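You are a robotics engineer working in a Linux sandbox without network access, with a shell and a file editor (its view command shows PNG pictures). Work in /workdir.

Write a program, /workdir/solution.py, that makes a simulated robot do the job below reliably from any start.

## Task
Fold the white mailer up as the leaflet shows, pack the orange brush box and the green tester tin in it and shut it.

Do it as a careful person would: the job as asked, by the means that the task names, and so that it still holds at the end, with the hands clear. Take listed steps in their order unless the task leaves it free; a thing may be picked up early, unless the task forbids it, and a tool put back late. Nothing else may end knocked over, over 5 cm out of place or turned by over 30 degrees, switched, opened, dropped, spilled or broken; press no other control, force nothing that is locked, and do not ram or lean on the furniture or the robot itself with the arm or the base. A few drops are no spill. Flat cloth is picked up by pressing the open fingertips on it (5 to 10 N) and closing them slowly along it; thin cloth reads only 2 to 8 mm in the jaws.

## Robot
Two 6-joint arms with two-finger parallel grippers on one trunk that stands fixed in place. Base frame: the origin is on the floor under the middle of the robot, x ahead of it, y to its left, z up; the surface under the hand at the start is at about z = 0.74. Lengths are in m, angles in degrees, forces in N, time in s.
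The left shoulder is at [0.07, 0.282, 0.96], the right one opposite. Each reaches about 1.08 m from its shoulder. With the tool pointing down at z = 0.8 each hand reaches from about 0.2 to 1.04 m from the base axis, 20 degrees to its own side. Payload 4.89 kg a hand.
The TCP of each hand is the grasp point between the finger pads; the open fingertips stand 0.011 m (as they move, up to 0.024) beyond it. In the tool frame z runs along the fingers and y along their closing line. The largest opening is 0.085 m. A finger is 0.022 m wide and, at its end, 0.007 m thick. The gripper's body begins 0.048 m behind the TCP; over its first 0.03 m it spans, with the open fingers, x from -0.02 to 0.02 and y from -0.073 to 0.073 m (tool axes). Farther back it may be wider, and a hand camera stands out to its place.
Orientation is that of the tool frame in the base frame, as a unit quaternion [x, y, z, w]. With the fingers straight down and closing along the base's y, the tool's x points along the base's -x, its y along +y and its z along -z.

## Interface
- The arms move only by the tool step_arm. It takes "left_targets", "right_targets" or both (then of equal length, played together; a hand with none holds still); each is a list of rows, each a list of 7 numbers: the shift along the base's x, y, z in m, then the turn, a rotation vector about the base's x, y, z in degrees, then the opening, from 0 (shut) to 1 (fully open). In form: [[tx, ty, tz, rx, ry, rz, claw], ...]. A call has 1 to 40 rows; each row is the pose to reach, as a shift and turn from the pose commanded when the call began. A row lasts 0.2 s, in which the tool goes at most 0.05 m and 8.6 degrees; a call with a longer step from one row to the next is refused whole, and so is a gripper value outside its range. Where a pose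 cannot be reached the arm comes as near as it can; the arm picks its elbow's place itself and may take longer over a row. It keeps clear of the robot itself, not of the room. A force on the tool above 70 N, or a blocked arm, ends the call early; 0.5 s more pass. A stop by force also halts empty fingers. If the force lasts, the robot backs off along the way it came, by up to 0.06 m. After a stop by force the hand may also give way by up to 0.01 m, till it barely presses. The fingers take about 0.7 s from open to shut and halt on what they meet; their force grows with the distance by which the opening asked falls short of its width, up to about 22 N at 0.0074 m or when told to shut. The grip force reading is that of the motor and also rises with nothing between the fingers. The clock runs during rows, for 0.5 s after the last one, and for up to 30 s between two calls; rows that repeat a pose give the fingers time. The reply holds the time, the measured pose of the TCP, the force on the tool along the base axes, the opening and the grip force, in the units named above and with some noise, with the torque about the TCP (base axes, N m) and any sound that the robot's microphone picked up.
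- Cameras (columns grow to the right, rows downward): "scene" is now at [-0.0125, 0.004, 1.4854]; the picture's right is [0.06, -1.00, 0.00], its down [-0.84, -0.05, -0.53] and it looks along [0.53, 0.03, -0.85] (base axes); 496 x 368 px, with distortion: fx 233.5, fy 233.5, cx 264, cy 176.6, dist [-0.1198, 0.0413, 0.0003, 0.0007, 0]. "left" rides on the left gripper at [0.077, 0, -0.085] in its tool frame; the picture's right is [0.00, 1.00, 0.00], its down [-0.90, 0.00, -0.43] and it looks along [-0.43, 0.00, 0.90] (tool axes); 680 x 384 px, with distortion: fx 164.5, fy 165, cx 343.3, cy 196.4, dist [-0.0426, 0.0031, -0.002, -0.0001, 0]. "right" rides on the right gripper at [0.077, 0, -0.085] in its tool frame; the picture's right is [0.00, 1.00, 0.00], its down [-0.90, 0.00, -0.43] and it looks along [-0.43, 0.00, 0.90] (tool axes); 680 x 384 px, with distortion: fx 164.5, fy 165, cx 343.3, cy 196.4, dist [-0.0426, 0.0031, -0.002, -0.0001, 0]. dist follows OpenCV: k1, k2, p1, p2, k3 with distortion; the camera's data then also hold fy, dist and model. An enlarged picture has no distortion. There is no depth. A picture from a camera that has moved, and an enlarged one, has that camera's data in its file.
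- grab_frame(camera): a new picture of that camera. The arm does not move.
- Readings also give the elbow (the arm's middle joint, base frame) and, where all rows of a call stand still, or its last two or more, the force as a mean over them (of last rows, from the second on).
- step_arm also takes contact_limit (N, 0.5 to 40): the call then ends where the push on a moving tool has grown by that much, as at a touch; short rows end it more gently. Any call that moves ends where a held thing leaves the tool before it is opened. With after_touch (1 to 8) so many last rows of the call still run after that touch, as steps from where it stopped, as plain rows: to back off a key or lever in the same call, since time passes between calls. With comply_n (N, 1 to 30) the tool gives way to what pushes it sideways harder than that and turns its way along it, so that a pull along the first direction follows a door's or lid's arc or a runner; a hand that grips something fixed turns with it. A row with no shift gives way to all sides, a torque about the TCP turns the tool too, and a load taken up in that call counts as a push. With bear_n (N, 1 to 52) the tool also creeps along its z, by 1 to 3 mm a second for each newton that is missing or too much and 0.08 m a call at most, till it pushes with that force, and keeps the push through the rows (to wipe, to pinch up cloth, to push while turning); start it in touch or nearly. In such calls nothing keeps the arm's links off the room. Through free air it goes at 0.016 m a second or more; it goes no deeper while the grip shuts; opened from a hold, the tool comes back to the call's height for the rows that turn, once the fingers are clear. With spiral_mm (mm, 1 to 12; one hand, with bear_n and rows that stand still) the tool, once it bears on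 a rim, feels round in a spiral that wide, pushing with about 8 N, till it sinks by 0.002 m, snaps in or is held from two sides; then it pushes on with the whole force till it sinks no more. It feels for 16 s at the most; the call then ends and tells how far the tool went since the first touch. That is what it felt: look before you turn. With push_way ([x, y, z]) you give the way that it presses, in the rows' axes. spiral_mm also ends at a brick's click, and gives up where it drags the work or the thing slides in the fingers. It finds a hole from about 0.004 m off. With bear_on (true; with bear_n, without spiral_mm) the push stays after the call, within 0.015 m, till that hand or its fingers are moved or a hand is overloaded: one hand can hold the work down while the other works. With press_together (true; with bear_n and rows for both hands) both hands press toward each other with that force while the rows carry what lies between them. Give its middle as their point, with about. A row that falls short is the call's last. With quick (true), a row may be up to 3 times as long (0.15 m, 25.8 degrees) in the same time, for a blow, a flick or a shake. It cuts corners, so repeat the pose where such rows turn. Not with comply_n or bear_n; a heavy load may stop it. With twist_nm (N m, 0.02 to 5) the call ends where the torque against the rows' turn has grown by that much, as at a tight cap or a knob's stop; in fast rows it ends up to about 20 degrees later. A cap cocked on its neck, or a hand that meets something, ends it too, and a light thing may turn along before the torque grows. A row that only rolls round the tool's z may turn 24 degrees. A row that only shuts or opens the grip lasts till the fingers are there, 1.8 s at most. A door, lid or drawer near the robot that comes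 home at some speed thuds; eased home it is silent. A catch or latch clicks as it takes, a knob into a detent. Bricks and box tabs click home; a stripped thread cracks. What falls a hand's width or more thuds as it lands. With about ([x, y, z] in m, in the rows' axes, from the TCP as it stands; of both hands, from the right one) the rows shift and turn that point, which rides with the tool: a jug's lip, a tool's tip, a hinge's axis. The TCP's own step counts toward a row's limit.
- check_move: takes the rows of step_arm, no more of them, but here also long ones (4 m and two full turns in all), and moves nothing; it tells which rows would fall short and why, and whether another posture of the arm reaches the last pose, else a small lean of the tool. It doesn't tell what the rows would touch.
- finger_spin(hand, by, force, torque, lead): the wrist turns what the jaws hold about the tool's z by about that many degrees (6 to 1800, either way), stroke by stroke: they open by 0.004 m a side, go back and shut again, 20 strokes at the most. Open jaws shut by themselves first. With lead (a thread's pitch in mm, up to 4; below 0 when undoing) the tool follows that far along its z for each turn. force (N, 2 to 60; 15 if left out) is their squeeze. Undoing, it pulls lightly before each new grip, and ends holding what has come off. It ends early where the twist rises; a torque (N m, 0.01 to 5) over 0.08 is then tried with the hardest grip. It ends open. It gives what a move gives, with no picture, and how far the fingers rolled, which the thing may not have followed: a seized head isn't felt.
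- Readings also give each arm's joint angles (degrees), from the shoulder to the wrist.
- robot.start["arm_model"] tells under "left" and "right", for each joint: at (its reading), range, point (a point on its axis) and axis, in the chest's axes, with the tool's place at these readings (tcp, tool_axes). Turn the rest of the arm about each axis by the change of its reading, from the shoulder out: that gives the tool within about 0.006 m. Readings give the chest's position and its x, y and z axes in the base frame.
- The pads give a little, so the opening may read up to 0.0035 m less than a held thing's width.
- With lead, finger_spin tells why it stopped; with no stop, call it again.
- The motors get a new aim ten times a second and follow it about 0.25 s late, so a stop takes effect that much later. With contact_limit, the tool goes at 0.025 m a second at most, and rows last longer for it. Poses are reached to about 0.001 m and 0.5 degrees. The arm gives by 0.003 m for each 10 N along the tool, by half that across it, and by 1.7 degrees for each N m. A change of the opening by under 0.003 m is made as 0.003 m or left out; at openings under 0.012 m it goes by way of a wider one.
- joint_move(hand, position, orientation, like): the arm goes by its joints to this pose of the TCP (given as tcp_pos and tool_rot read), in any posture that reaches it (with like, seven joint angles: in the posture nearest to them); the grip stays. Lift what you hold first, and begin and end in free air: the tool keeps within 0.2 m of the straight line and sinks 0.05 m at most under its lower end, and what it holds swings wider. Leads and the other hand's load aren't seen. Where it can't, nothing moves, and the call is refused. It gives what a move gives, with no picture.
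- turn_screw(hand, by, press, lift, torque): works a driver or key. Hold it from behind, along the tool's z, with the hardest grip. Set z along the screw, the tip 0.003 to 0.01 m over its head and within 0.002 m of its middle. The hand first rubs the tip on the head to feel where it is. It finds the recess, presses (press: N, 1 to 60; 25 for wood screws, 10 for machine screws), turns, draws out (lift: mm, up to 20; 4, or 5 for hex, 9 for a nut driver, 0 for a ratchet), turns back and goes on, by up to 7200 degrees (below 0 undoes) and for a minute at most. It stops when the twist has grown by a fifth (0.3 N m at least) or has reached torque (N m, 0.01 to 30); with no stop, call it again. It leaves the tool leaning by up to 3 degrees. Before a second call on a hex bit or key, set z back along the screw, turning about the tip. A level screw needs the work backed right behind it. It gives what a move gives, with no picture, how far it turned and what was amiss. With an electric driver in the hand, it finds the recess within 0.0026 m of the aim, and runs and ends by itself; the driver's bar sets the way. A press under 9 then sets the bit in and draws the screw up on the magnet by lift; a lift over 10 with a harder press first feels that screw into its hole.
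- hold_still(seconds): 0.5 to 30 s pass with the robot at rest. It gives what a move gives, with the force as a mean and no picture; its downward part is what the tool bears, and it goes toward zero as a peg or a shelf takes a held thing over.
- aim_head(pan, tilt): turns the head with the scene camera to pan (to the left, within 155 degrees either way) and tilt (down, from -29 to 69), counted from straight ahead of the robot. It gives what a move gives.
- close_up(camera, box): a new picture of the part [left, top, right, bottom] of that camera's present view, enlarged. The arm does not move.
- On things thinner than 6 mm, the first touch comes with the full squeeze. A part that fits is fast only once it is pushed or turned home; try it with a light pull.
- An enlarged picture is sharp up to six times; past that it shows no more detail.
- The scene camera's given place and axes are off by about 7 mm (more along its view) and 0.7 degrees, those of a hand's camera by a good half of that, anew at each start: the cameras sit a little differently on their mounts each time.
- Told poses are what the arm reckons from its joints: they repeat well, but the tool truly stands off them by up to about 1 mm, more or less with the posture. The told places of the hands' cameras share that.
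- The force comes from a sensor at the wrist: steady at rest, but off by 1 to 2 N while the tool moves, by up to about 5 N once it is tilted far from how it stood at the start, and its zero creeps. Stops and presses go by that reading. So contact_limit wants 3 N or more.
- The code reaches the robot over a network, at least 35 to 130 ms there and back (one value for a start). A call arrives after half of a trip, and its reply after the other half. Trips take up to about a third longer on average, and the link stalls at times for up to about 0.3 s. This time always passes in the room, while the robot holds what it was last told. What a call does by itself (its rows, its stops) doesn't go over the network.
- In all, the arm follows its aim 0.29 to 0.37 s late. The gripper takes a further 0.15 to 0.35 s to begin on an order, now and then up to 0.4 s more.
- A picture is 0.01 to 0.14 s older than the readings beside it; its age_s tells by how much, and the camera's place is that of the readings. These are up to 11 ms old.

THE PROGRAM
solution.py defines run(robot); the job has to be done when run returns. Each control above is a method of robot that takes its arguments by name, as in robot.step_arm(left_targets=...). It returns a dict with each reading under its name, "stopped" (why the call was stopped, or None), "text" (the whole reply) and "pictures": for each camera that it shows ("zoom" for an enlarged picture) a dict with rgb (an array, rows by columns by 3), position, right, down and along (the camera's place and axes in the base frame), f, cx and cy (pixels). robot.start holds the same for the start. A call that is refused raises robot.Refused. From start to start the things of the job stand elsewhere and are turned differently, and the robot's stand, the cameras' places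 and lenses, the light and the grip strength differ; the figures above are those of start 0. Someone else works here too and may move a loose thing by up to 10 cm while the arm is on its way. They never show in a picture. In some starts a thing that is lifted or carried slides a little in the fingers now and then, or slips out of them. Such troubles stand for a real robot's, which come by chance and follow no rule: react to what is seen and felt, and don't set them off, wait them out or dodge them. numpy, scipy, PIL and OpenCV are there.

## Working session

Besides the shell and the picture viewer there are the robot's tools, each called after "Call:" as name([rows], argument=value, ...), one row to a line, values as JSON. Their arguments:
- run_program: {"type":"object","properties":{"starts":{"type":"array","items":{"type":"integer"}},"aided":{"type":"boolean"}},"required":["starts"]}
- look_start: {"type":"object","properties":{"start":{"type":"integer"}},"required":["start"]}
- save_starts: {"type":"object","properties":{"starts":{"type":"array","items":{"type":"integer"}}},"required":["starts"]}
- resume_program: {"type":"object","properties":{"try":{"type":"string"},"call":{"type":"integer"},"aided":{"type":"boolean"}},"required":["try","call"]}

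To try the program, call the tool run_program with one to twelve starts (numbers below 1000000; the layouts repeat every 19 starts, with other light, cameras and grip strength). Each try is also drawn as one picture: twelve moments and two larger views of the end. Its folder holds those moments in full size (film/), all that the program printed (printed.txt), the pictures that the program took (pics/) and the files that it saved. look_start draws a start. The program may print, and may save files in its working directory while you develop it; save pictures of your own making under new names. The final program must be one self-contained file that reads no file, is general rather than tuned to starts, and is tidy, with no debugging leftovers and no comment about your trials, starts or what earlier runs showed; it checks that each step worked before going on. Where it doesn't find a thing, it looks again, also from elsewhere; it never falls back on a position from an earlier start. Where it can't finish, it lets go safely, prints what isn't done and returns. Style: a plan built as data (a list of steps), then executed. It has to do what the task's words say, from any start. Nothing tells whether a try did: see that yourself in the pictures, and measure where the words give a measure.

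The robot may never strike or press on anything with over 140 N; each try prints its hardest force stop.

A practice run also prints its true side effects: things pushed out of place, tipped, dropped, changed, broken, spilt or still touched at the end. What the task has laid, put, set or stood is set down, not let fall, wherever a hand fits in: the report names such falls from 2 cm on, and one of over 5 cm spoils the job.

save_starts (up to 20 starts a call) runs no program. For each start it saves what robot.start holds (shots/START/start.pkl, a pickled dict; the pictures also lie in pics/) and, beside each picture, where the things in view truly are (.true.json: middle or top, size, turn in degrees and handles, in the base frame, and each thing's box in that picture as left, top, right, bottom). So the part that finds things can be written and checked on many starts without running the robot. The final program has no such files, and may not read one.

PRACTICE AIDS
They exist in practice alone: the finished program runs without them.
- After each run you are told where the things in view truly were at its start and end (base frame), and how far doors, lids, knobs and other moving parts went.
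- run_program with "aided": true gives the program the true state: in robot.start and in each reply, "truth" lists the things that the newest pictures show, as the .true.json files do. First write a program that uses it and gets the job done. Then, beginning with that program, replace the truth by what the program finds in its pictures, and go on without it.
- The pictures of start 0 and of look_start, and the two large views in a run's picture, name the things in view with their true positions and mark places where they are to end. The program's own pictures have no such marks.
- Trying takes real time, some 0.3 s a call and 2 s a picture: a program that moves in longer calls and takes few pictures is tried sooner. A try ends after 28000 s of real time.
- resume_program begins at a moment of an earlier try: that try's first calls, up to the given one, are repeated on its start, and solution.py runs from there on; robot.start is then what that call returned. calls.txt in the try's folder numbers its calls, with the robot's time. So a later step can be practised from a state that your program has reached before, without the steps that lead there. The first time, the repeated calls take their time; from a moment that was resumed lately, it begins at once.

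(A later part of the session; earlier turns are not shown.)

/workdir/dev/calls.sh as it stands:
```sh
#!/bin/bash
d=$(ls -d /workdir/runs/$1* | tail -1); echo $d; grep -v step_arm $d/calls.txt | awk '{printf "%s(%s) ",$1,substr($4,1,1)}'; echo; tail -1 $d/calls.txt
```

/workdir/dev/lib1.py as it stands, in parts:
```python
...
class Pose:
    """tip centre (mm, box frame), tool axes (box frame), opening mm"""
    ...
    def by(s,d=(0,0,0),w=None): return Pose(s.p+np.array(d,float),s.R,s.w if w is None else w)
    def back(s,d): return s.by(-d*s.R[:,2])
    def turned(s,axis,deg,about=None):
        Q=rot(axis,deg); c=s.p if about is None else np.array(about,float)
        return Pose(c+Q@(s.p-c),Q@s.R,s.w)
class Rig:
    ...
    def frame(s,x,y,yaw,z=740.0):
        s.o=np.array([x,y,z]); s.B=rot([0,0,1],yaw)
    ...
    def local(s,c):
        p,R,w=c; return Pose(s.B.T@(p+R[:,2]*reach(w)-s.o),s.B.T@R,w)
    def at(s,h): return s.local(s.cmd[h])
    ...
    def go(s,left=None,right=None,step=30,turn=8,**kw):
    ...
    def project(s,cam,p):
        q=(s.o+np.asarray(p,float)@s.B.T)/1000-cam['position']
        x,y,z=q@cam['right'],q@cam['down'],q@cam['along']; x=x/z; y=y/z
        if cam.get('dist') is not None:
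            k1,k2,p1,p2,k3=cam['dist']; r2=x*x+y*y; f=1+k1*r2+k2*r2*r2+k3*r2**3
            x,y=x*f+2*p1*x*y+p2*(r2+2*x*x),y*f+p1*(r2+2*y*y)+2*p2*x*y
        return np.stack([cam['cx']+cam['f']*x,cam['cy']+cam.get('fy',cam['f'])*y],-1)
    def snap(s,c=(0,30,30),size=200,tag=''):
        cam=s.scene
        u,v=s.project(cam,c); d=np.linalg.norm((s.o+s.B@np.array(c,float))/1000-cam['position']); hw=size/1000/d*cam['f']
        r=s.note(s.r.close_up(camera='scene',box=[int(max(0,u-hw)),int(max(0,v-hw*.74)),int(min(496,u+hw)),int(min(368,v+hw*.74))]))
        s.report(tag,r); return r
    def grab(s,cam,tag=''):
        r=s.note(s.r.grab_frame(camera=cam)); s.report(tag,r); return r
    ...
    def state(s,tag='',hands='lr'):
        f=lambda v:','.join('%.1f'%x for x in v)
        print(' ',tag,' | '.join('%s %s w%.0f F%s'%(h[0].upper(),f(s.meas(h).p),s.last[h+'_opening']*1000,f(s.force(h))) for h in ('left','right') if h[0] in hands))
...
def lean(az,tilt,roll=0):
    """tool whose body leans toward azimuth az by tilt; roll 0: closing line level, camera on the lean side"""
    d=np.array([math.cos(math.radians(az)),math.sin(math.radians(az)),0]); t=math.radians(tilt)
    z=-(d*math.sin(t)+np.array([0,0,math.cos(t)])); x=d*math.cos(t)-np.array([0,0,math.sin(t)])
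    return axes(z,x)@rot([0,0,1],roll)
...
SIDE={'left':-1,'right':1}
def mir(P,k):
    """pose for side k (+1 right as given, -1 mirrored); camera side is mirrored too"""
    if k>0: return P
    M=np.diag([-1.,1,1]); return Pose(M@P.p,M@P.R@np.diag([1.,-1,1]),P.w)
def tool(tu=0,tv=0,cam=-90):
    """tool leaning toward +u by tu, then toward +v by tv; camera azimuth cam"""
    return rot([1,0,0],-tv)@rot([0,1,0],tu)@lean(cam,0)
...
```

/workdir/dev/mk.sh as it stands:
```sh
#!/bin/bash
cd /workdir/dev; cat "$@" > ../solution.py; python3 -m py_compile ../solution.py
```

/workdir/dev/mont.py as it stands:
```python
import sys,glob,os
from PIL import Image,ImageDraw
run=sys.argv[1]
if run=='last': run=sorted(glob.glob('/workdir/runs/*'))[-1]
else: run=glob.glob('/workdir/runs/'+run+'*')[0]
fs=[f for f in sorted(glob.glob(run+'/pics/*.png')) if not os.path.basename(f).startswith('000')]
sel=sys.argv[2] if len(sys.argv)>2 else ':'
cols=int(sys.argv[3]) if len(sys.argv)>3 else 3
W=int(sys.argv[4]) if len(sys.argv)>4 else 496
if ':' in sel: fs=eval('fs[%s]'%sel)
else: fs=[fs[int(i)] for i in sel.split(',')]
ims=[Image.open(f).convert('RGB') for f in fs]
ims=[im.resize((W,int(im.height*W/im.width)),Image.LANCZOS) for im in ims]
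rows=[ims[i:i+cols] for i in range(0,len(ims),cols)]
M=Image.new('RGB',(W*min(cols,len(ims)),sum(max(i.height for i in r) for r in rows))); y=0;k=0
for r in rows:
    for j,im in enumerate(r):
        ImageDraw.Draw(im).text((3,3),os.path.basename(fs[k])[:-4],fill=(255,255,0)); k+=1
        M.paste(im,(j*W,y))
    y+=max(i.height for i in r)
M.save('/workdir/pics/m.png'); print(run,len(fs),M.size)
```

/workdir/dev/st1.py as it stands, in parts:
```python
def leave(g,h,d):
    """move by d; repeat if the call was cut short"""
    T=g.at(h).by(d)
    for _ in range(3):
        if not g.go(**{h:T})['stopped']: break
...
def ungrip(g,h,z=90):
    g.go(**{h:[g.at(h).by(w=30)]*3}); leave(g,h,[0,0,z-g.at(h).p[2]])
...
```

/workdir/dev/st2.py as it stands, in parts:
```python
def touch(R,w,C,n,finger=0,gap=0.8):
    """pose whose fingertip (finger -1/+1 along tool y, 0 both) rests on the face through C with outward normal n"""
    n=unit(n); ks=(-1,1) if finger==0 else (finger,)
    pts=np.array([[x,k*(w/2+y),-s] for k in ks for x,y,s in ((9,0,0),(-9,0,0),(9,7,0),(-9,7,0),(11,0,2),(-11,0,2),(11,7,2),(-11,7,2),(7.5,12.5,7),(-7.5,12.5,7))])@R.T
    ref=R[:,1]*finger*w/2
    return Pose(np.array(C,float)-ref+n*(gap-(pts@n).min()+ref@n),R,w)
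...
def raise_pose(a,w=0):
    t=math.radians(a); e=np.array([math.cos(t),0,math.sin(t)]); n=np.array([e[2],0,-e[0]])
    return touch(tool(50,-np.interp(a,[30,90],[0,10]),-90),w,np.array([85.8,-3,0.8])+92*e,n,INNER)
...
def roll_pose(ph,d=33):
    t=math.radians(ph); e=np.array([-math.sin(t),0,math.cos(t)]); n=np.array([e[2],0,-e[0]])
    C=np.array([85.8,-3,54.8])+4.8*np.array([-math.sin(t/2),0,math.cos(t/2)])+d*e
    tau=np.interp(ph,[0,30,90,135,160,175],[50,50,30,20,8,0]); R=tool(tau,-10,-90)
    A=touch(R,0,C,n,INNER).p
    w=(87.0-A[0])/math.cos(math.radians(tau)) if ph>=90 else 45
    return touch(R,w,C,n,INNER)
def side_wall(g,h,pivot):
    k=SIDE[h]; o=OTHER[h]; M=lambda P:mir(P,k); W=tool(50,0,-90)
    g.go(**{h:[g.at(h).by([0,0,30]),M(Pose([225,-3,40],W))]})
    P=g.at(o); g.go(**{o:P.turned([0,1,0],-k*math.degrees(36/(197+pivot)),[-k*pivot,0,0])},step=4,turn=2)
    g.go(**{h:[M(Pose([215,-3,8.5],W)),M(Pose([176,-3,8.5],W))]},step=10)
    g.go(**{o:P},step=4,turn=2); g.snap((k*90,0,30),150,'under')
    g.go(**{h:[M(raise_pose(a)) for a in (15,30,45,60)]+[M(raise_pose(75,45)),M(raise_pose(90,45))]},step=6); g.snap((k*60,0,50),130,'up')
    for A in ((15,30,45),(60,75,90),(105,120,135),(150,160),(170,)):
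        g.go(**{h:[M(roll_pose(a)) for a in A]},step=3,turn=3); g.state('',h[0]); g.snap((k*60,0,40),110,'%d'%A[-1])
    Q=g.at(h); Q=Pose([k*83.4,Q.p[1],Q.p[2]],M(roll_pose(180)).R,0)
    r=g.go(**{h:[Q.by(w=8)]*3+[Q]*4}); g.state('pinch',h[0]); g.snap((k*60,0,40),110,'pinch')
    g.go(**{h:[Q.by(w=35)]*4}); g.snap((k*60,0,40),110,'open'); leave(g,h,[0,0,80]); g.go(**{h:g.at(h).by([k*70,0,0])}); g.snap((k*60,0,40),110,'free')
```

Call:
resume_program(try="020_start1", call=59, aided=true)

```text
start 1: the program ran to its end; ended at 276 s after 63 calls; force stops 0; side effects: mailer front is still touched; picture: runs/024_start1/film.png
truly, at the start (base frame, m): white mailer middle [0.422, 0.033, 0.741], turned -86.0 degrees; orange brush box middle [0.543, -0.263, 0.748], turned -52.0 degrees; white mailer inside top [0.426, 0.033, 0.742], turned -86.0 degrees; green tester tin middle [0.65, 0.277, 0.748], turned -140.0 degrees; grey outer cup middle [0.575, -0.385, 0.772], turned -90.0 degrees; mailer leaflet middle [0.825, -0.032, 0.873], turned -102.0 degrees; light switch rocker middle [0.986, 0.5, 1.193], turned to 7.0 degrees (shut -7.0, open 7.0); white cup liner middle [0.485, -0.38, 0.769], turned -90.0 degrees; white mailer right lid wing middle [0.59, -0.054, 0.741], turned to 0.0 degrees (shut 90.0, open 0.0); black cup collar middle [0.625, -0.48, 0.748], turned 90.0 degrees; white mailer right back ear middle [0.508, -0.069, 0.741], turned to 0.0 degrees (shut 90.0, open 0.0); white mailer right inner wall middle [0.433, -0.138, 0.741], turned to 0.0 degrees (shut 90.0, open 0.0); white mailer right wall top middle [0.431, -0.109, 0.741], turned to 0.0 degrees (shut 90.0, open 0.0); white mailer tuck flap middle [0.658, 0.048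, 0.741], turned to -0.0 degrees (shut 90.0, open 0.0); spray gun leaflet middle [0.794, -0.59, 0.873], turned -90.0 degrees; white mailer right outer wall middle [0.429, -0.08, 0.741], turned to -0.0 degrees (shut 90.0, open 0.0)
truly, at the end (base frame, m): white mailer middle [0.469, 0.0, 0.741], turned -90.0 degrees; orange brush box middle [0.543, -0.263, 0.748], turned -52.0 degrees; white mailer inside top [0.473, 0.0, 0.742], turned -90.0 degrees; green tester tin middle [0.65, 0.277, 0.748], turned -140.0 degrees; white mailer front wall middle [0.414, 0.0, 0.768], turned to 86.7 degrees (shut 90.0, open 0.0); white mailer right front ear middle [0.437, -0.085, 0.768], turned to 87.0 degrees (shut 90.0, open 0.0); white mailer left wall top middle [0.469, 0.119, 0.786], turned to 30.5 degrees (shut 90.0, open 0.0); white mailer left inner wall middle [0.469, 0.096, 0.8], turned to 71.8 degrees (shut 90.0, open 0.0); white mailer right outer wall middle [0.469, -0.113, 0.742], turned to 0.8 degrees (shut 90.0, open 0.0); white mailer right back ear middle [0.505, -0.086, 0.771], turned to 84.8 degrees (shut 90.0, open 0.0); white mailer left lid wing middle [0.544, 0.097, 0.847], turned to 0.6 degrees (shut 90.0, open 0.0); white mailer left outer wall middle [0.469, 0.102, 0.762], turned to 51.6 degrees (shut 90.0, open 0.0); white mailer right wall top middle [0.469, -0.143, 0.742], turned to 0.7 degrees (shut 90.0, open 0.0); white mailer left front ear middle [0.437, 0.084, 0.768], turned to 88.0 degrees (shut 90.0, open 0.0); white mailer back wall middle [0.528, 0.0, 0.768], turned to 78.2 degrees (shut 90.0, open 0.0); white mailer left back ear middle [0.505, 0.085, 0.771], turned to 84.2 degrees (shut 90.0, open 0.0)
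truly, parts that move: light switch rocker turns from -7 (shut) to 7 (open) degrees: 7 at the start, 7 to 7 on the way, 7 at the end; white mailer right lid wing turns from 90 (shut) to 0 (open) degrees: 0 at the start, 0 to 13.8 on the way, 13.7 at the end; white mailer right back ear turns from 90 (shut) to 0 (open) degrees: 0 at the start, -1.3 to 144.8 on the way, 84.8 at the end; white mailer right inner wall turns from 90 (shut) to 0 (open) degrees: 0 at the start, 0 to 0.5 on the way, 0.5 at the end; white mailer right wall top turns from 90 (shut) to 0 (open) degrees: 0 at the start, 0 to 0.7 on the way, 0.7 at the end; white mailer tuck flap turns from 90 (shut) to 0 (open) degrees: -0 at the start, -0 to 1.4 on the way, 1.4 at the end; white mailer right outer wall turns from 90 (shut) to 0 (open) degrees: -0 at the start, -0 to 3.6 on the way, 0.8 at the end; white mailer left inner wall turns from 90 (shut) to 0 (open) degrees: 0.5 at the start, 0.5 to 125.4 on the way, 71.8 at the end
4; back 81; Rfront ear -5
frame [469.3  -0.1] -90.0
[over] BOX -0,-0,1 yaw -90 tilt 0; Rfront ear 148; front 86; Lfront ear -5; back 81; Rwing 14
[over] BOX -0,-0,1 yaw -90 tilt 0; Rback ear 145; front 86; Rfront ear 87; Lfront ear -5; back 74; Rwing 14
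[rest] BOX -0,-0,1 yaw -90 tilt 0; front 86; Lfront ear -5; Rback ear 85; Rfront ear 87; Rwing 14; back 74
[free] BOX -0,-0,1 yaw -90 tilt 0; Rback ear 85; Rfront ear 87; Rwing 14; Lfront ear -5; back 74
  grip R 34.7,-55.1,22.1 w2 F1.0,-0.5,-0.9
[over] BOX 0,0,1 yaw -90 tilt 0; Lfront ear 150; front 87; Rfront ear 87; Rback ear 85; back 74
[over] BOX 1,0,1 yaw -90 tilt 0; Lback ear 144; front 87; Rfront ear 87; Lfront ear 88; back 74; Rback ear 85
[rest] BOX 0,0,1 yaw -90 tilt 0; front 87; Rfront ear 87; Lback ear 84; Rback ear 85; Lfront ear 88; back 74
[under] BOX -0,0,1 yaw -90 tilt 0; Linner 6; front 87; Rfront ear 87; Lwall top 7; Louter 12; Rback ear 85; Lfront ear 88; Lback ear 84; back 74
[up] BOX 1,0,1 yaw -90 tilt 0; Linner 5; Lwall top 6; front 87; Rfront ear 87; Louter 85; Lfront ear 89; Lback ear 88; Rback ear 85; back 74
   L -78.7,-0.8,69.0 w45 F-3.8,2.3,2.2
[45] BOX 1,0,1 yaw -90 tilt 0; Lwall top 28; Linner 14; front 87; Rfront ear 87; Louter 91; Lfront ear 93; Lback ear 93; Rback ear 85; back 74
   L -68.1,-1.6,50.2 w42 F-2.3,1.2,2.4
[90] BOX 1,0,1 yaw -90 tilt 0; Lwall top 61; Linner 26; Louter 90; front 87; Rfront ear 87; Lfront ear 90; Lback ear 98; Rback ear 85; back 74
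   L -72.4,-2.4,30.4 w32 F0.1,1.2,3.8
[135] BOX -0,0,1 yaw -90 tilt 0; Lwall top 39; Linner 95; Louter 90; Lfront ear 90; front 87; Lback ear 92; Rfront ear 87; Rback ear 85; back 74
   L -76.6,-3.2,27.1 w21 F2.1,2.1,7.6
[160] BOX -0,0,1 yaw -90 tilt 0; Lwall top 37; Linner 115; Louter 90; Lfront ear 90; front 87; Lback ear 89; Rfront ear 87; Rback ear 85; back 75
   L -79.6,-3.4,25.6 w16 F3.1,0.0,7.1
[170] BOX -0,0,1 yaw -90 tilt 0; Lwall top 43; Linner 119; Louter 90; Lfront ear 90; front 87; Lback ear 90; Rfront ear 87; Rback ear 85; back 76
  pinch L -83.9,-3.5,23.5 w6 F0.3,0.5,2.6
[pinch] BOX -0,0,1 yaw -90 tilt 0; Lwall top 54; Linner 125; Louter 90; Lfront ear 90; Lback ear 90; front 87; Rfront ear 87; Rback ear 85; back 77
[open] BOX -0,0,1 yaw -90 tilt 0; Lwall top 46; Linner 109; Louter 89; Lfront ear 89; Lback ear 89; front 87; Rfront ear 87; Rback ear 85; back 78
[free] BOX -0,0,1 yaw -90 tilt 0; front 87; Rfront ear 87; Lwall top 30; Linner 72; Rback ear 85; Louter 52; Lfront ear 88; back 78; Lback ear 84
```

```bash
cd /workdir/dev; head -n 4 ../runs/024*/printed.txt | cut -c1-160; ./calls.sh 024; python3 mont.py 024 -9: 3 496
```

```text
  grip L -35.3,-56.0,22.2 w2 F-1.8,0.7,1.2
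[moved] BOX -0,-1,1 yaw -90 tilt 0; front 86; Lfront ear -5; Rwing 14; back 81; Rfront ear -5
frame [469.3  -0.1] -90.0
[over] BOX -0,-0,1 yaw -90 tilt 0; Rfront ear 148; front 86; Lfront ear -5; back 81; Rwing 14
/workdir/runs/024_start1
13(h) 14(c) 19(c) 20(g) 27(c) 31(c) 35(c) 37(c) 39(c) 43(c) 49(c) 51(c) 53(c) 54(h) 59(c) 60(g) 67(c) 71(h) 72(c) 76(h) 77(c) 79(c) 83(c) 90(h) 91(c) 95(h) 96(c) 98(c) 103(c) 105(c) 107(c) 109(c) 111(c) 113(c) 115(c) 117(c) 119(c) 122(c) 
122 276.1 s close_up
/workdir/runs/024_start1 9 (1488, 1107)
```

View /workdir/pics/m.png

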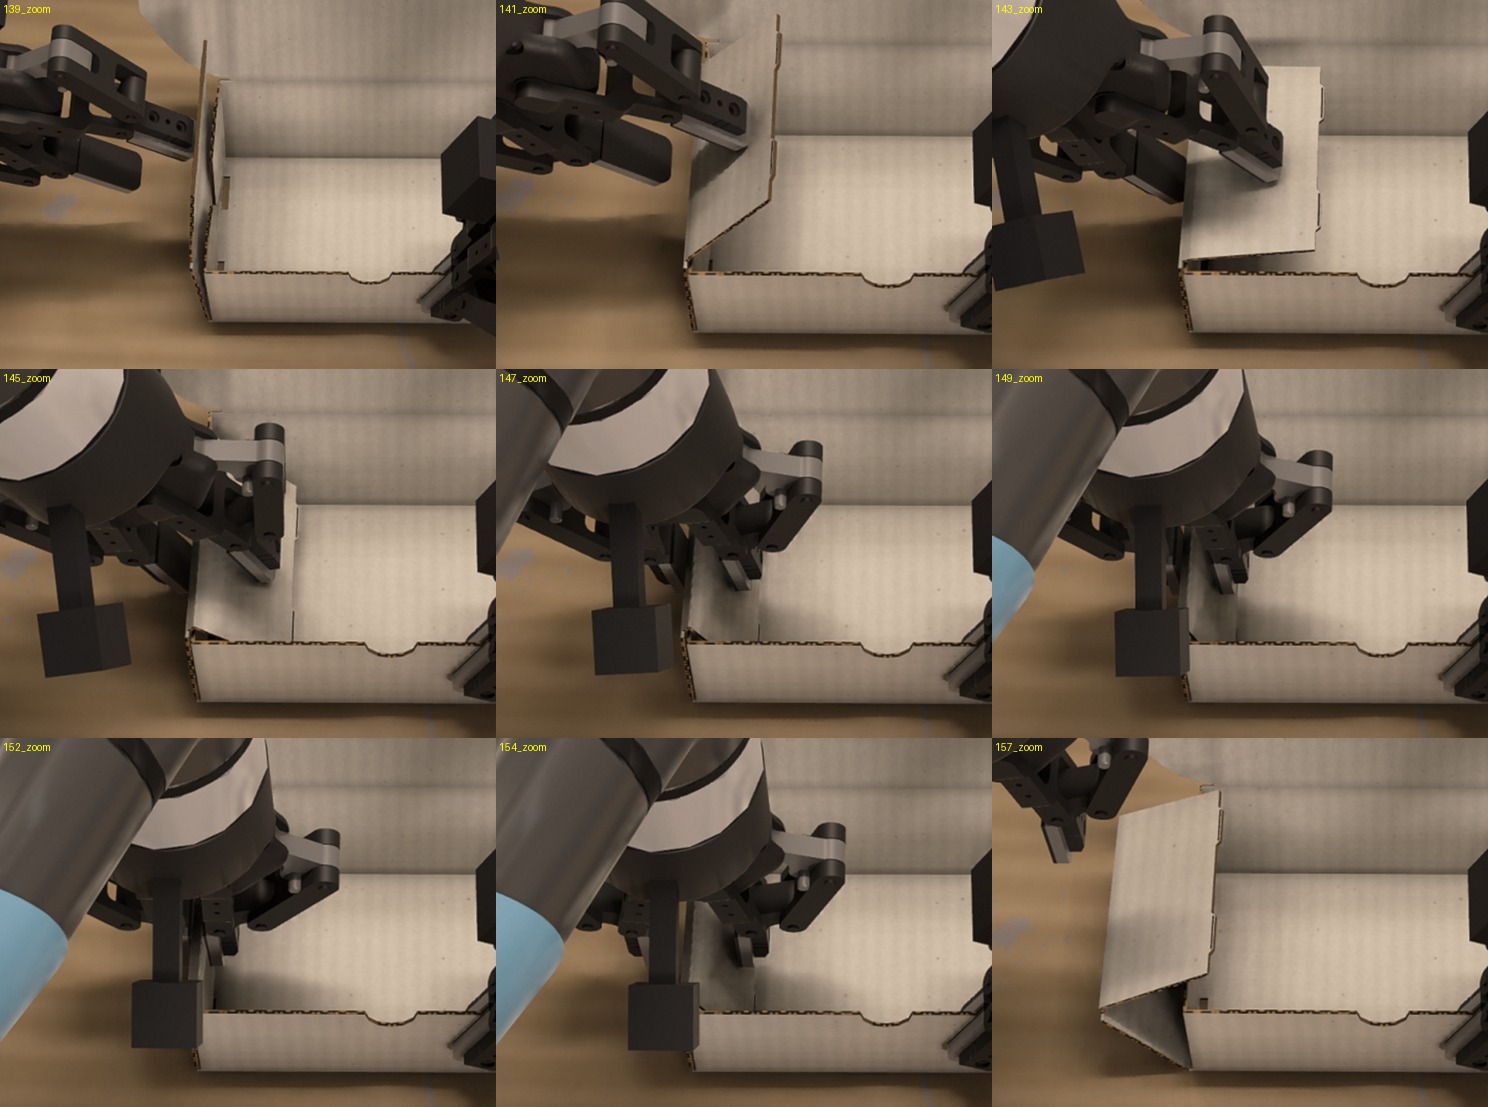

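```bash
cd /workdir/dev; cat > e.py <<'E'
def run(robot):
    g=Rig(robot); g.frame(469.3,0,-90); h='left'; k=-1
    g.cmd[h]=(*g.cmd[h][:2],0); g.cmd['right']=(*g.cmd['right'][:2],0)
    Q=g.local((g.cmd[h][0],g.cmd[h][1],0))
    for d in (3,6,10):
        g.go(left=Q.by([0,0,-d]),step=1); g.state(); g.snap((k*60,0,40),110,'down')
    g.go(left=Q.by([0,0,-10]).turned([1,0,0],-10),turn=2); g.state(); g.snap((k*60,0,40),110,'tilt')
    g.go(left=[g.at(h).by(w=35)]*4); g.snap((k*60,0,40),110,'open')
E
./mk.sh lib1.py st1.py st2.py e.py
```

```text
(no output)
```

Call:
resume_program(try="024_start1", call=117, aided=true)

```text
start 1: the program ran to its end; ended at 282 s after 11 calls; force stops 0; side effects: mailer is still touched; mailer front is still touched; mailer left inner is still touched; picture: runs/025_start1/film.png
truly, at the start (base frame, m): white mailer middle [0.422, 0.033, 0.741], turned -86.0 degrees; orange brush box middle [0.543, -0.263, 0.748], turned -52.0 degrees; white mailer inside top [0.426, 0.033, 0.742], turned -86.0 degrees; green tester tin middle [0.65, 0.277, 0.748], turned -140.0 degrees; grey outer cup middle [0.575, -0.385, 0.772], turned -90.0 degrees; mailer leaflet middle [0.825, -0.032, 0.873], turned -102.0 degrees; light switch rocker middle [0.986, 0.5, 1.193], turned to 7.0 degrees (shut -7.0, open 7.0); white cup liner middle [0.485, -0.38, 0.769], turned -90.0 degrees; white mailer right lid wing middle [0.59, -0.054, 0.741], turned to 0.0 degrees (shut 90.0, open 0.0); black cup collar middle [0.625, -0.48, 0.748], turned 90.0 degrees; white mailer right back ear middle [0.508, -0.069, 0.741], turned to 0.0 degrees (shut 90.0, open 0.0); white mailer right inner wall middle [0.433, -0.138, 0.741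], turned to 0.0 degrees (shut 90.0, open 0.0); white mailer right wall top middle [0.431, -0.109, 0.741], turned to 0.0 degrees (shut 90.0, open 0.0); white mailer tuck flap middle [0.658, 0.048, 0.741], turned to -0.0 degrees (shut 90.0, open 0.0); spray gun leaflet middle [0.794, -0.59, 0.873], turned -90.0 degrees; white mailer right outer wall middle [0.429, -0.08, 0.741], turned to -0.0 degrees (shut 90.0, open 0.0)
truly, at the end (base frame, m): white mailer middle [0.469, -0.001, 0.741], turned -90.0 degrees; orange brush box middle [0.543, -0.263, 0.748], turned -52.0 degrees; white mailer inside top [0.473, -0.001, 0.742], turned -90.0 degrees; green tester tin middle [0.65, 0.277, 0.748], turned -140.0 degrees; white mailer left outer wall middle [0.469, 0.085, 0.768], turned to 89.7 degrees (shut 90.0, open 0.0); white mailer left inner wall middle [0.469, 0.076, 0.772], turned to 115.6 degrees (shut 90.0, open 0.0); white mailer left front ear middle [0.437, 0.083, 0.768], turned to 89.5 degrees (shut 90.0, open 0.0); white mailer left wall top middle [0.469, 0.084, 0.797], turned to 52.6 degrees (shut 90.0, open 0.0); white mailer left back ear middle [0.503, 0.083, 0.769], turned to 89.4 degrees (shut 90.0, open 0.0); white mailer front wall middle [0.414, 0.0, 0.768], turned to 86.8 degrees (shut 90.0, open 0.0); white mailer right front ear middle [0.437, -0.085, 0.768], turned to 87.0 degrees (shut 90.0, open 0.0); white mailer right outer wall middle [0.468, -0.114, 0.742], turned to 0.7 degrees (shut 90.0, open 0.0); white mailer right back ear middle [0.503, -0.086, 0.77], turned to 84.8 degrees (shut 90.0, open 0.0); white mailer back wall middle [0.526, -0.001, 0.768], turned to 81.8 degrees (shut 90.0, open 0.0); white mailer right wall top middle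 [0.468, -0.143, 0.742], turned to 0.7 degrees (shut 90.0, open 0.0); white mailer lid middle [0.537, -0.001, 0.847], turned to 0.7 degrees (shut 90.0, open 0.0)
truly, parts that move: light switch rocker turns from -7 (shut) to 7 (open) degrees: 7 at the start, 7 to 7 on the way, 7 at the end; white mailer right lid wing turns from 90 (shut) to 0 (open) degrees: 0 at the start, 0 to 13.8 on the way, 13.7 at the end; white mailer right back ear turns from 90 (shut) to 0 (open) degrees: 0 at the start, -1.3 to 144.8 on the way, 84.8 at the end; white mailer right inner wall turns from 90 (shut) to 0 (open) degrees: 0 at the start, 0 to 0.5 on the way, 0.5 at the end; white mailer right wall top turns from 90 (shut) to 0 (open) degrees: 0 at the start, 0 to 0.7 on the way, 0.7 at the end; white mailer tuck flap turns from 90 (shut) to 0 (open) degrees: -0 at the start, -0 to 1.4 on the way, 1.4 at the end; white mailer right outer wall turns from 90 (shut) to 0 (open) degrees: -0 at the start, -0 to 3.6 on the way, 0.7 at the end; white mailer left inner wall turns from 90 (shut) to 0 (open) degrees: 0.5 at the start, 0.5 to 125.4 on the way, 115.6 at the end
   L -83.0,-3.6,23.4 w6 F-0.5,-1.3,10.6 | R 35.3,-55.4,22.3 w2 F0.9,-0.1,-1.2
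[down] BOX -0,-0,1 yaw -90 tilt 0; Lwall top 55; Linner 125; Louter 90; Lfront ear 90; Lback ear 90; front 87; Rfront ear 87; Rback ear 85; back 78
  OFF left 5.9
   L -83.0,-3.6,23.4 w6 F-1.6,-2.3,18.1 | R 35.3,-55.4,22.3 w2 F1.2,0.2,-1.1
[down] BOX 1,-0,1 yaw -90 tilt 0; Lwall top 56; Linner 124; Louter 90; Lfront ear 90; Lback ear 90; front 87; Rfront ear 87; Rback ear 85; back 79
  OFF left 9.5
   L -82.9,-3.4,23.0 w6 F-5.1,-4.5,42.5 | R 35.4,-55.5,22.3 w2 F1.4,1.0,-2.1
[down] BOX 1,-0,1 yaw -90 tilt 0; Lwall top 59; Linner 120; Louter 90; Lfront ear 90; Lback ear 90; front 87; Rfront ear 87; Rback ear 85; back 80
   L -83.0,-3.4,16.0 w6 F-4.0,-7.3,48.8 | R 35.4,-55.6,22.3 w2 F1.6,1.1,-2.3
[tilt] BOX 1,-0,1 yaw -90 tilt 0; Linner 116; Louter 90; Lwall top 64; Lfront ear 90; Lback ear 90; front 87; Rfront ear 87; Rback ear 85; back 81
  OFF left 13.4
[open] BOX 1,-0,1 yaw -90 tilt 0; Louter 90; Linner 116; Lfront ear 90; Lwall top 53; Lback ear 89; front 87; Rfront ear 87; Rback ear 85; back 82
```

```bash
cd /workdir/dev; cat > e.py <<'E'
def run(robot):
    g=Rig(robot); g.frame(469.3,0,-90); h='left'; k=-1
    g.cmd['right']=(*g.cmd['right'][:2],0)
    R=tool(40,30,-90)
    def at(a):
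        t=math.radians(a); return mir(touch(R,0,[72,53.5+40*math.cos(t),0.8+40*math.sin(t)],[0,math.sin(t),-math.cos(t)]),k)
    g.go(left=[g.at(h).by([0,0,20]),at(60).by([-70,0,0]),at(60)],step=15)
    for A,d in ((88,0),(93,0),(93,10),(96,5)):
        g.go(left=at(A),step=4)
        if d: robot.hold_still(seconds=d)
        g.state('','l'); g.snap((k*30,30,40),150,'push %d'%A)
        g.go(left=at(65),step=4); g.snap((k*30,30,40),150,'rest')
E
./mk.sh lib1.py st1.py st2.py e.py
```

```text
(no output)
```

Call:
resume_program(try="024_start1", call=98, aided=true)

```text
start 1: the program ran to its end; ended at 278 s after 20 calls; force stops 0; side effects: mailer front is still touched; picture: runs/026_start1/film.png
truly, at the start (base frame, m): white mailer middle [0.422, 0.033, 0.741], turned -86.0 degrees; orange brush box middle [0.543, -0.263, 0.748], turned -52.0 degrees; white mailer inside top [0.426, 0.033, 0.742], turned -86.0 degrees; green tester tin middle [0.65, 0.277, 0.748], turned -140.0 degrees; grey outer cup middle [0.575, -0.385, 0.772], turned -90.0 degrees; mailer leaflet middle [0.825, -0.032, 0.873], turned -102.0 degrees; light switch rocker middle [0.986, 0.5, 1.193], turned to 7.0 degrees (shut -7.0, open 7.0); white cup liner middle [0.485, -0.38, 0.769], turned -90.0 degrees; white mailer right lid wing middle [0.59, -0.054, 0.741], turned to 0.0 degrees (shut 90.0, open 0.0); black cup collar middle [0.625, -0.48, 0.748], turned 90.0 degrees; white mailer right back ear middle [0.508, -0.069, 0.741], turned to 0.0 degrees (shut 90.0, open 0.0); white mailer right inner wall middle [0.433, -0.138, 0.741], turned to 0.0 degrees (shut 90.0, open 0.0); white mailer right wall top middle [0.431, -0.109, 0.741], turned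 to 0.0 degrees (shut 90.0, open 0.0); white mailer tuck flap middle [0.658, 0.048, 0.741], turned to -0.0 degrees (shut 90.0, open 0.0); spray gun leaflet middle [0.794, -0.59, 0.873], turned -90.0 degrees; white mailer right outer wall middle [0.429, -0.08, 0.741], turned to -0.0 degrees (shut 90.0, open 0.0)
truly, at the end (base frame, m): white mailer middle [0.469, 0.0, 0.741], turned -90.0 degrees; orange brush box middle [0.543, -0.263, 0.748], turned -52.0 degrees; white mailer inside top [0.473, 0.0, 0.742], turned -90.0 degrees; green tester tin middle [0.65, 0.277, 0.748], turned -140.0 degrees; white mailer front wall middle [0.414, 0.0, 0.768], turned to 86.8 degrees (shut 90.0, open 0.0); white mailer right front ear middle [0.437, -0.085, 0.768], turned to 87.0 degrees (shut 90.0, open 0.0); white mailer left back ear middle [0.502, 0.085, 0.769], turned to 84.2 degrees (shut 90.0, open 0.0); white mailer left lid wing middle [0.535, 0.097, 0.848], turned to 0.6 degrees (shut 90.0, open 0.0); white mailer back wall middle [0.525, 0.0, 0.768], turned to 82.9 degrees (shut 90.0, open 0.0); white mailer right outer wall middle [0.468, -0.113, 0.741], turned to 0.0 degrees (shut 90.0, open 0.0); white mailer right back ear middle [0.502, -0.086, 0.769], turned to 84.8 degrees (shut 90.0, open 0.0); white mailer left outer wall middle [0.469, 0.113, 0.741], turned to 0.0 degrees (shut 90.0, open 0.0); white mailer lid middle [0.535, 0.0, 0.847], turned to 0.8 degrees (shut 90.0, open 0.0); white mailer left wall top middle [0.469, 0.142, 0.741], turned to -0.5 degrees (shut 90.0, open 0.0); white mailer right wall top middle [0.468, -0.143, 0.741], turned to -0.0 degrees (shut 90.0, open 0.0); white mailer left front ear middle [0.437, 0.084, 0.768], turned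 to 88.0 degrees (shut 90.0, open 0.0)
truly, parts that move: light switch rocker turns from -7 (shut) to 7 (open) degrees: 7 at the start, 7 to 7 on the way, 7 at the end; white mailer right lid wing turns from 90 (shut) to 0 (open) degrees: 0 at the start, 0 to 13.8 on the way, 13.8 at the end; white mailer right back ear turns from 90 (shut) to 0 (open) degrees: 0 at the start, -1.3 to 144.8 on the way, 84.8 at the end; white mailer right inner wall turns from 90 (shut) to 0 (open) degrees: 0 at the start, 0 to 0 on the way, -0 at the end; white mailer right wall top turns from 90 (shut) to 0 (open) degrees: 0 at the start, 0 to 0 on the way, -0 at the end; white mailer tuck flap turns from 90 (shut) to 0 (open) degrees: -0 at the start, -0 to 1.4 on the way, 1.4 at the end; white mailer right outer wall turns from 90 (shut) to 0 (open) degrees: -0 at the start, -0 to 0.1 on the way, 0 at the end; white mailer left inner wall turns from 90 (shut) to 0 (open) degrees: 0.5 at the start, 0.5 to 0.5 on the way, 0.5 at the end
   L -72.3,67.5,40.1 w0 F-4.4,1.5,-0.1
[push 88] BOX -0,-1,2 yaw -90 tilt 1; front 88; Rfront ear 87; Lback ear 84; back 84; Rback ear 85; Lfront ear 88
[rest] BOX -0,-0,1 yaw -90 tilt 0; front 87; Rfront ear 87; Lback ear 84; back 83; Rback ear 85; Lfront ear 88
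   L -72.4,64.0,41.1 w0 F-4.2,1.6,0.4
[push 93] BOX -0,-1,3 yaw -90 tilt 2; front 88; Rfront ear 87; Lback ear 84; back 89; Rback ear 85; Lfront ear 88
[rest] BOX -0,-0,1 yaw -90 tilt 0; front 87; Rfront ear 87; Lback ear 84; back 83; Rback ear 85; Lfront ear 88
   L -72.4,63.6,41.4 w0 F-3.7,1.8,0.4
[push 93] BOX -0,-1,2 yaw -90 tilt 1; front 88; Rfront ear 87; Lback ear 84; back 90; Rback ear 85; Lfront ear 88
[rest] BOX -0,-0,1 yaw -90 tilt 0; front 87; Rfront ear 87; Lback ear 84; back 83; Rback ear 85; Lfront ear 88
   L -72.6,61.4,41.8 w0 F-3.7,1.3,0.3
[push 96] BOX -0,-1,3 yaw -90 tilt 2; front 89; Rfront ear 87; Lback ear 84; back 92; Rback ear 85; Lfront ear 88
[rest] BOX -0,-0,1 yaw -90 tilt 0; front 87; Rfront ear 87; Lback ear 84; back 83; Rback ear 85; Lfront ear 88
```

```bash
cd /workdir/dev; ./calls.sh 026 | tail -1; sed -i "s/for A in ((15,30,45),(60,75,90),(105,120,135),(150,160),(170,)):/for A in ((15,30,45,60,75,90),(105,120,135),(150,160),(170,)):/" st2.py; cat > e.py <<'E'
def run(robot):
    g=Rig(robot); g.frame(469.3,0,-90); h='left'; k=-1
    g.cmd['right']=(*g.cmd['right'][:2],0)
    g.go(left=g.at(h).by([-110,0,0])); side_wall(g,'left',197)
E
./mk.sh lib1.py st1.py st2.py e.py
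```

```text
118 278.3 s close_up
```

Call:
resume_program(try="026_start1", call=118, aided=true)

```text
start 1: the program ran to its end; ended at 311 s after 24 calls; force stops 0; side effects: mailer front is still touched; picture: runs/027_start1/film.png
truly, at the start (base frame, m): white mailer middle [0.422, 0.033, 0.741], turned -86.0 degrees; orange brush box middle [0.543, -0.263, 0.748], turned -52.0 degrees; white mailer inside top [0.426, 0.033, 0.742], turned -86.0 degrees; green tester tin middle [0.65, 0.277, 0.748], turned -140.0 degrees; grey outer cup middle [0.575, -0.385, 0.772], turned -90.0 degrees; mailer leaflet middle [0.825, -0.032, 0.873], turned -102.0 degrees; light switch rocker middle [0.986, 0.5, 1.193], turned to 7.0 degrees (shut -7.0, open 7.0); white cup liner middle [0.485, -0.38, 0.769], turned -90.0 degrees; white mailer right lid wing middle [0.59, -0.054, 0.741], turned to 0.0 degrees (shut 90.0, open 0.0); black cup collar middle [0.625, -0.48, 0.748], turned 90.0 degrees; white mailer right back ear middle [0.508, -0.069, 0.741], turned to 0.0 degrees (shut 90.0, open 0.0); white mailer right inner wall middle [0.433, -0.138, 0.741], turned to 0.0 degrees (shut 90.0, open 0.0); white mailer right wall top middle [0.431, -0.109, 0.741], turned to 0.0 degrees (shut 90.0, open 0.0); white mailer tuck flap middle [0.658, 0.048, 0.741], turned to -0.0 degrees (shut 90.0, open 0.0); spray gun leaflet middle [0.794, -0.59, 0.873], turned -90.0 degrees; white mailer right outer wall middle [0.429, -0.08, 0.741], turned to -0.0 degrees (shut 90.0, open 0.0)
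truly, at the end (base frame, m): white mailer middle [0.469, 0.0, 0.741], turned -90.0 degrees; orange brush box middle [0.543, -0.263, 0.748], turned -52.0 degrees; white mailer inside top [0.473, 0.0, 0.742], turned -90.0 degrees; white mailer front wall middle [0.414, 0.0, 0.768], turned to 86.5 degrees (shut 90.0, open 0.0); white mailer right front ear middle [0.437, -0.085, 0.768], turned to 87.0 degrees (shut 90.0, open 0.0); white mailer left inner wall middle [0.469, 0.097, 0.801], turned to 59.3 degrees (shut 90.0, open 0.0); white mailer left wall top middle [0.469, 0.12, 0.786], turned to 39.5 degrees (shut 90.0, open 0.0); white mailer left lid wing middle [0.537, 0.097, 0.848], turned to 0.6 degrees (shut 90.0, open 0.0); white mailer right outer wall middle [0.469, -0.113, 0.742], turned to 0.8 degrees (shut 90.0, open 0.0); white mailer right back ear middle [0.503, -0.086, 0.769], turned to 84.8 degrees (shut 90.0, open 0.0); white mailer left outer wall middle [0.469, 0.103, 0.762], turned to 50.8 degrees (shut 90.0, open 0.0); white mailer right wall top middle [0.469, -0.143, 0.742], turned to 0.7 degrees (shut 90.0, open 0.0); white mailer left front ear middle [0.437, 0.084, 0.768], turned to 88.0 degrees (shut 90.0, open 0.0); white mailer back wall middle [0.526, 0.0, 0.768], turned to 82.1 degrees (shut 90.0, open 0.0); white mailer left back ear middle [0.503, 0.085, 0.769], turned to 84.2 degrees (shut 90.0, open 0.0); white mailer right inner wall middle [0.469, -0.171, 0.743], turned to 0.6 degrees (shut 90.0, open 0.0)
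truly, parts that move: light switch rocker turns from -7 (shut) to 7 (open) degrees: 7 at the start, 7 to 7 on the way, 7 at the end; white mailer right lid wing turns from 90 (shut) to 0 (open) degrees: 0 at the start, 0 to 13.7 on the way, 13.7 at the end; white mailer right back ear turns from 90 (shut) to 0 (open) degrees: 0 at the start, 0 to 84.8 on the way, 84.8 at the end; white mailer right inner wall turns from 90 (shut) to 0 (open) degrees: 0 at the start, 0 to 0.6 on the way, 0.6 at the end; white mailer right wall top turns from 90 (shut) to 0 (open) degrees: 0 at the start, 0 to 0.8 on the way, 0.7 at the end; white mailer tuck flap turns from 90 (shut) to 0 (open) degrees: -0 at the start, -0 to -0 on the way, -0 at the end; white mailer right outer wall turns from 90 (shut) to 0 (open) degrees: -0 at the start, -0 to 3.3 on the way, 0.8 at the end; white mailer left inner wall turns from 90 (shut) to 0 (open) degrees: 0.5 at the start, 0.4 to 109.5 on the way, 59.3 at the end
[under] BOX 1,-0,1 yaw -90 tilt 0; Linner 6; front 86; Rfront ear 87; Lwall top 7; Louter 13; Rback ear 85; Lfront ear 88; Lback ear 84; back 81
[up] BOX -0,-0,1 yaw -90 tilt 0; Linner 5; Lwall top 5; front 86; Rfront ear 87; Louter 85; Lfront ear 89; Lback ear 88; Rback ear 85; back 80
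   L -68.2,-0.9,50.5 w42 F-1.3,1.1,2.4
[90] BOX 1,-0,1 yaw -90 tilt 0; Lwall top 70; Linner 15; Louter 90; front 86; Rfront ear 87; Lfront ear 90; Lback ear 94; Rback ear 85; back 80
   L -72.1,-1.7,29.8 w32 F-0.2,1.4,2.1
[135] BOX -0,-0,1 yaw -90 tilt 0; Lwall top 73; Linner 61; Louter 89; Lfront ear 89; Lback ear 90; front 87; Rfront ear 87; Rback ear 85; back 81
   L -78.0,-2.6,24.4 w19 F1.3,1.1,1.7
[160] BOX -0,-0,1 yaw -90 tilt 0; Lwall top 71; Linner 88; Louter 89; Lfront ear 89; Lback ear 89; front 87; Rfront ear 87; Rback ear 85; back 81
   L -80.4,-3.0,23.3 w13 F1.4,0.6,1.1
[170] BOX -0,-0,1 yaw -90 tilt 0; Lwall top 70; Linner 99; Louter 89; Lfront ear 89; Lback ear 89; front 87; Rfront ear 87; Rback ear 85; back 81
  pinch L -83.5,-2.6,22.7 w6 F1.2,0.8,1.1
[pinch] BOX -0,-0,1 yaw -90 tilt 0; Lwall top 71; Linner 110; Louter 90; Lfront ear 90; Lback ear 90; front 87; Rfront ear 87; Rback ear 85; back 82
[open] BOX -0,-0,1 yaw -90 tilt 0; Lwall top 62; Linner 94; Louter 89; Lfront ear 89; Lback ear 89; front 86; Rfront ear 87; Rback ear 85; back 82
[free] BOX -0,-0,1 yaw -90 tilt 0; front 86; Rfront ear 87; Linner 59; Lwall top 40; Rback ear 85; Louter 51; Lfront ear 88; back 82; Lback ear 84
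```

```bash
cd /workdir/dev; ./calls.sh 027 | tail -2 | cut -c150-; cat >> st2.py <<'E'
def lid_grip(h,a=90,w=0):
    return mir(Pose([55,53.5,130],tool(45,0,0),w).turned([1,0,0],a-90,[0,53.5,0.8]),SIDE[h])
def grip_lid(g,h,a=83):
    P=lid_grip(h,a,44); k=SIDE[h]
    g.go(**{h:[Pose([k*170,-40,150],P.R,44),P.back(110),P]},step=15)
    g.go(**{h:[P.by(w=0)]*5}); g.go(**{h:lid_grip(h,90)},step=4); g.state('lid',h[0])
def roll_over(g,h):
    k=SIDE[h]; M=lambda P:mir(P,k)
    for A in ((15,30,45,60,75,90),(105,120,135),(150,160),(170,)):
        g.go(**{h:[M(roll_pose(a)) for a in A]},step=3,turn=3); g.state('',h[0]); g.snap((k*60,0,40),110,'%d'%A[-1])
    Q=g.at(h); Q=Pose([k*83.4,Q.p[1],Q.p[2]],M(roll_pose(180)).R,0)
    r=g.go(**{h:[Q.by(w=8)]*3+[Q]*4}); g.state('pinch',h[0]); g.snap((k*60,0,40),110,'pinch')
    g.go(**{h:Q.by([0,0,-4])},step=1); g.state('down',h[0]); g.snap((k*60,0,40),110,'down')
    g.go(**{h:[Q]*2+[Q.by(w=35)]*4}); g.snap((k*60,0,40),110,'open'); leave(g,h,[0,0,80]); g.go(**{h:g.at(h).by([k*70,0,0])}); g.snap((k*60,0,40),110,'free')
E
cat > e.py <<'E'
def run(robot):
    g=Rig(robot); g.frame(469.3,0,-90); h='left'; k=-1; M=lambda P:mir(P,k)
    g.cmd['right']=(*g.cmd['right'][:2],0)
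    g.go(left=[M(raise_pose(a,45)) for a in (75,60)]+[M(raise_pose(45,20))],step=8)
    ungrip(g,'right'); grip_lid(g,'right',81); g.snap((0,0,60),170,'lid')
    g.go(left=[M(raise_pose(a,45)) for a in (60,75,90)],step=6); roll_over(g,h)
E
./mk.sh lib1.py st1.py st2.py e.py
```

```text
 95(h) 96(c) 98(c) 99(g) 102(c) 104(c) 106(c) 108(c) 110(h) 111(c) 113(c) 115(h) 116(c) 118(c) 119(g) 125(c) 127(c) 129(c) 131(c) 133(c) 135(c) 137(c) 139(c) 142(c) 
```

Call:
resume_program(try="027_start1", call=127, aided=true)

```text
start 1: the program ran to its end; ended at 332 s after 26 calls; force stops 0; side effects: mailer lid is still touched; mailer flap is still touched; mailer right dust is still touched; picture: runs/028_start1/film.png
truly, at the start (base frame, m): white mailer middle [0.422, 0.033, 0.741], turned -86.0 degrees; orange brush box middle [0.543, -0.263, 0.748], turned -52.0 degrees; white mailer inside top [0.426, 0.033, 0.742], turned -86.0 degrees; green tester tin middle [0.65, 0.277, 0.748], turned -140.0 degrees; grey outer cup middle [0.575, -0.385, 0.772], turned -90.0 degrees; mailer leaflet middle [0.825, -0.032, 0.873], turned -102.0 degrees; light switch rocker middle [0.986, 0.5, 1.193], turned to 7.0 degrees (shut -7.0, open 7.0); white cup liner middle [0.485, -0.38, 0.769], turned -90.0 degrees; white mailer right lid wing middle [0.59, -0.054, 0.741], turned to 0.0 degrees (shut 90.0, open 0.0); black cup collar middle [0.625, -0.48, 0.748], turned 90.0 degrees; white mailer right back ear middle [0.508, -0.069, 0.741], turned to 0.0 degrees (shut 90.0, open 0.0); white mailer right inner wall middle [0.433, -0.138, 0.741], turned to 0.0 degrees (shut 90.0, open 0.0); white mailer right wall top middle [0.431, -0.109, 0.741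], turned to 0.0 degrees (shut 90.0, open 0.0); white mailer tuck flap middle [0.658, 0.048, 0.741], turned to -0.0 degrees (shut 90.0, open 0.0); spray gun leaflet middle [0.794, -0.59, 0.873], turned -90.0 degrees; white mailer right outer wall middle [0.429, -0.08, 0.741], turned to -0.0 degrees (shut 90.0, open 0.0)
truly, at the end (base frame, m): white mailer middle [0.468, -0.002, 0.741], turned -90.0 degrees; orange brush box middle [0.543, -0.263, 0.748], turned -52.0 degrees; white mailer inside top [0.472, -0.002, 0.742], turned -90.0 degrees; green tester tin middle [0.65, 0.277, 0.748], turned -140.0 degrees; white mailer right lid wing middle [0.523, -0.099, 0.849], turned to 0.6 degrees (shut 90.0, open 0.0); white mailer tuck flap middle [0.523, -0.001, 0.924], turned to 0.5 degrees (shut 90.0, open 0.0); white mailer lid middle [0.523, -0.001, 0.847], turned to 1.9 degrees (shut 90.0, open 0.0); white mailer left inner wall middle [0.468, 0.096, 0.802], turned to 35.8 degrees (shut 90.0, open 0.0); white mailer left wall top middle [0.468, 0.118, 0.785], turned to 58.5 degrees (shut 90.0, open 0.0); white mailer left lid wing middle [0.523, 0.096, 0.849], turned to 0.6 degrees (shut 90.0, open 0.0); white mailer left outer wall middle [0.468, 0.102, 0.762], turned to 49.9 degrees (shut 90.0, open 0.0); white mailer left front ear middle [0.436, 0.083, 0.768], turned to 88.0 degrees (shut 90.0, open 0.0); white mailer left back ear middle [0.499, 0.084, 0.767], turned to 85.6 degrees (shut 90.0, open 0.0); white mailer right back ear middle [0.499, -0.087, 0.767], turned to 84.7 degrees (shut 90.0, open 0.0); white mailer back wall middle [0.522, -0.001, 0.768], turned to 88.1 degrees (shut 90.0, open 0.0); white mailer right front ear middle [0.436, -0.086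, 0.768], turned to 86.8 degrees (shut 90.0, open 0.0)
truly, parts that move: light switch rocker turns from -7 (shut) to 7 (open) degrees: 7 at the start, 7 to 7 on the way, 7 at the end; white mailer right lid wing turns from 90 (shut) to 0 (open) degrees: 0 at the start, 0 to 13.7 on the way, 0.6 at the end; white mailer right back ear turns from 90 (shut) to 0 (open) degrees: 0 at the start, 0 to 84.8 on the way, 84.7 at the end; white mailer right inner wall turns from 90 (shut) to 0 (open) degrees: 0 at the start, 0 to 0.6 on the way, 0.6 at the end; white mailer right wall top turns from 90 (shut) to 0 (open) degrees: 0 at the start, 0 to 0.8 on the way, 0.8 at the end; white mailer tuck flap turns from 90 (shut) to 0 (open) degrees: -0 at the start, -0 to 1.2 on the way, 0.5 at the end; white mailer right outer wall turns from 90 (shut) to 0 (open) degrees: -0 at the start, -0 to 3.3 on the way, 0.8 at the end; white mailer front wall turns from 90 (shut) to 0 (open) degrees: 86.8 at the start, 82.1 to 86.8 on the way, 86.4 at the end
  lid R 54.9,54.0,129.4 w2 F1.6,-1.2,-2.1
[lid] BOX 2,-1,1 yaw -90 tilt 0; Linner 2; lid 2; Louter 43; Lback ear 85; Lfront ear 88; Rback ear 85; back 88; Rfront ear 87
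   L -68.8,-0.8,50.5 w45 F-1.6,1.4,2.6
[90] BOX 2,-1,1 yaw -90 tilt 0; Lwall top 71; Linner 12; Louter 90; Lfront ear 90; Lback ear 90; lid 2; front 86; back 88; Rback ear 85
   L -72.3,-1.7,29.3 w34 F-0.4,1.4,2.2
[135] BOX 2,-1,1 yaw -90 tilt 0; Lwall top 101; Louter 89; Linner 31; Lfront ear 89; Lback ear 89; lid 2; front 86; back 88; Rback ear 85
   L -77.7,-2.7,24.4 w19 F1.4,0.8,1.2
[160] BOX 1,-1,1 yaw -90 tilt 0; Lwall top 101; Louter 89; Linner 59; Lfront ear 89; Lback ear 89; lid 2; front 86; back 88; Rback ear 85
   L -79.5,-2.5,23.9 w16 F5.0,1.4,3.5
[170] BOX -0,-0,1 yaw -90 tilt 0; Lwall top 100; Linner 63; Louter 89; Lfront ear 89; Lback ear 89; lid 2; front 86; back 88; Rback ear 85
  pinch L -81.1,-2.2,24.9 w15 F8.4,1.7,5.5
[pinch] BOX -1,-1,1 yaw -91 tilt 0; Lwall top 99; Linner 65; Louter 89; Lfront ear 89; Lback ear 89; lid 2; front 86; back 88; Rback ear 85
  OFF left 6.1
  down L -81.3,-2.2,24.2 w15 F5.3,2.1,12.7
[down] BOX -1,-1,1 yaw -91 tilt 0; Lwall top 99; Linner 65; Louter 89; Lfront ear 89; Lback ear 89; lid 2; front 86; back 88; Rback ear 85
  OFF left 6.7
[open] BOX 1,-1,1 yaw -90 tilt 0; Louter 89; Linner 63; Lwall top 100; Lfront ear 89; Lback ear 89; lid 2; front 86; back 88; Rback ear 85
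[free] BOX 2,-1,1 yaw -90 tilt 0; lid 2; Linner 36; Lwall top 58; Louter 50; Lfront ear 88; Lback ear 86; Rback ear 85; back 88; Rfront ear 87
```

```bash
cd /workdir/dev; ./calls.sh 028 | tail -2 | cut -c250-; cat > e.py <<'E'
def run(robot):
    g=Rig(robot); g.frame(469.3,0,-90)
    for h in ('left','right'): g.cmd[h]=(*g.cmd[h][:2],0)
    g.snap((-70,28,5),35); 
    g.go(right=[g.at('right').by(w=44)]*4); g.go(right=g.at('right').back(110))
    R=lean(0,20,180)
    P=Pose([50,10,70],R,85); g.go(right=[Pose([150,-20,200],R,85),P.by([0,0,100]),P])
    cam=g.grab('right')['pictures']['right']
    for c in ((-70,28,3),(-70,-28,3)):
        u,v=g.project(cam,c); robot.close_up(camera='right',box=[int(u-30),int(v-18),int(u+30),int(v+18)])
    print({n:t for n,t in g.truth.items() if 'left inner' in n or 'left wall top' in n})
E
./mk.sh lib1.py st1.py st2.py e.py
```

```text
) 125(c) 127(c) 128(g) 135(c) 138(c) 140(c) 142(c) 144(c) 146(c) 148(c) 150(c) 153(c) 
```

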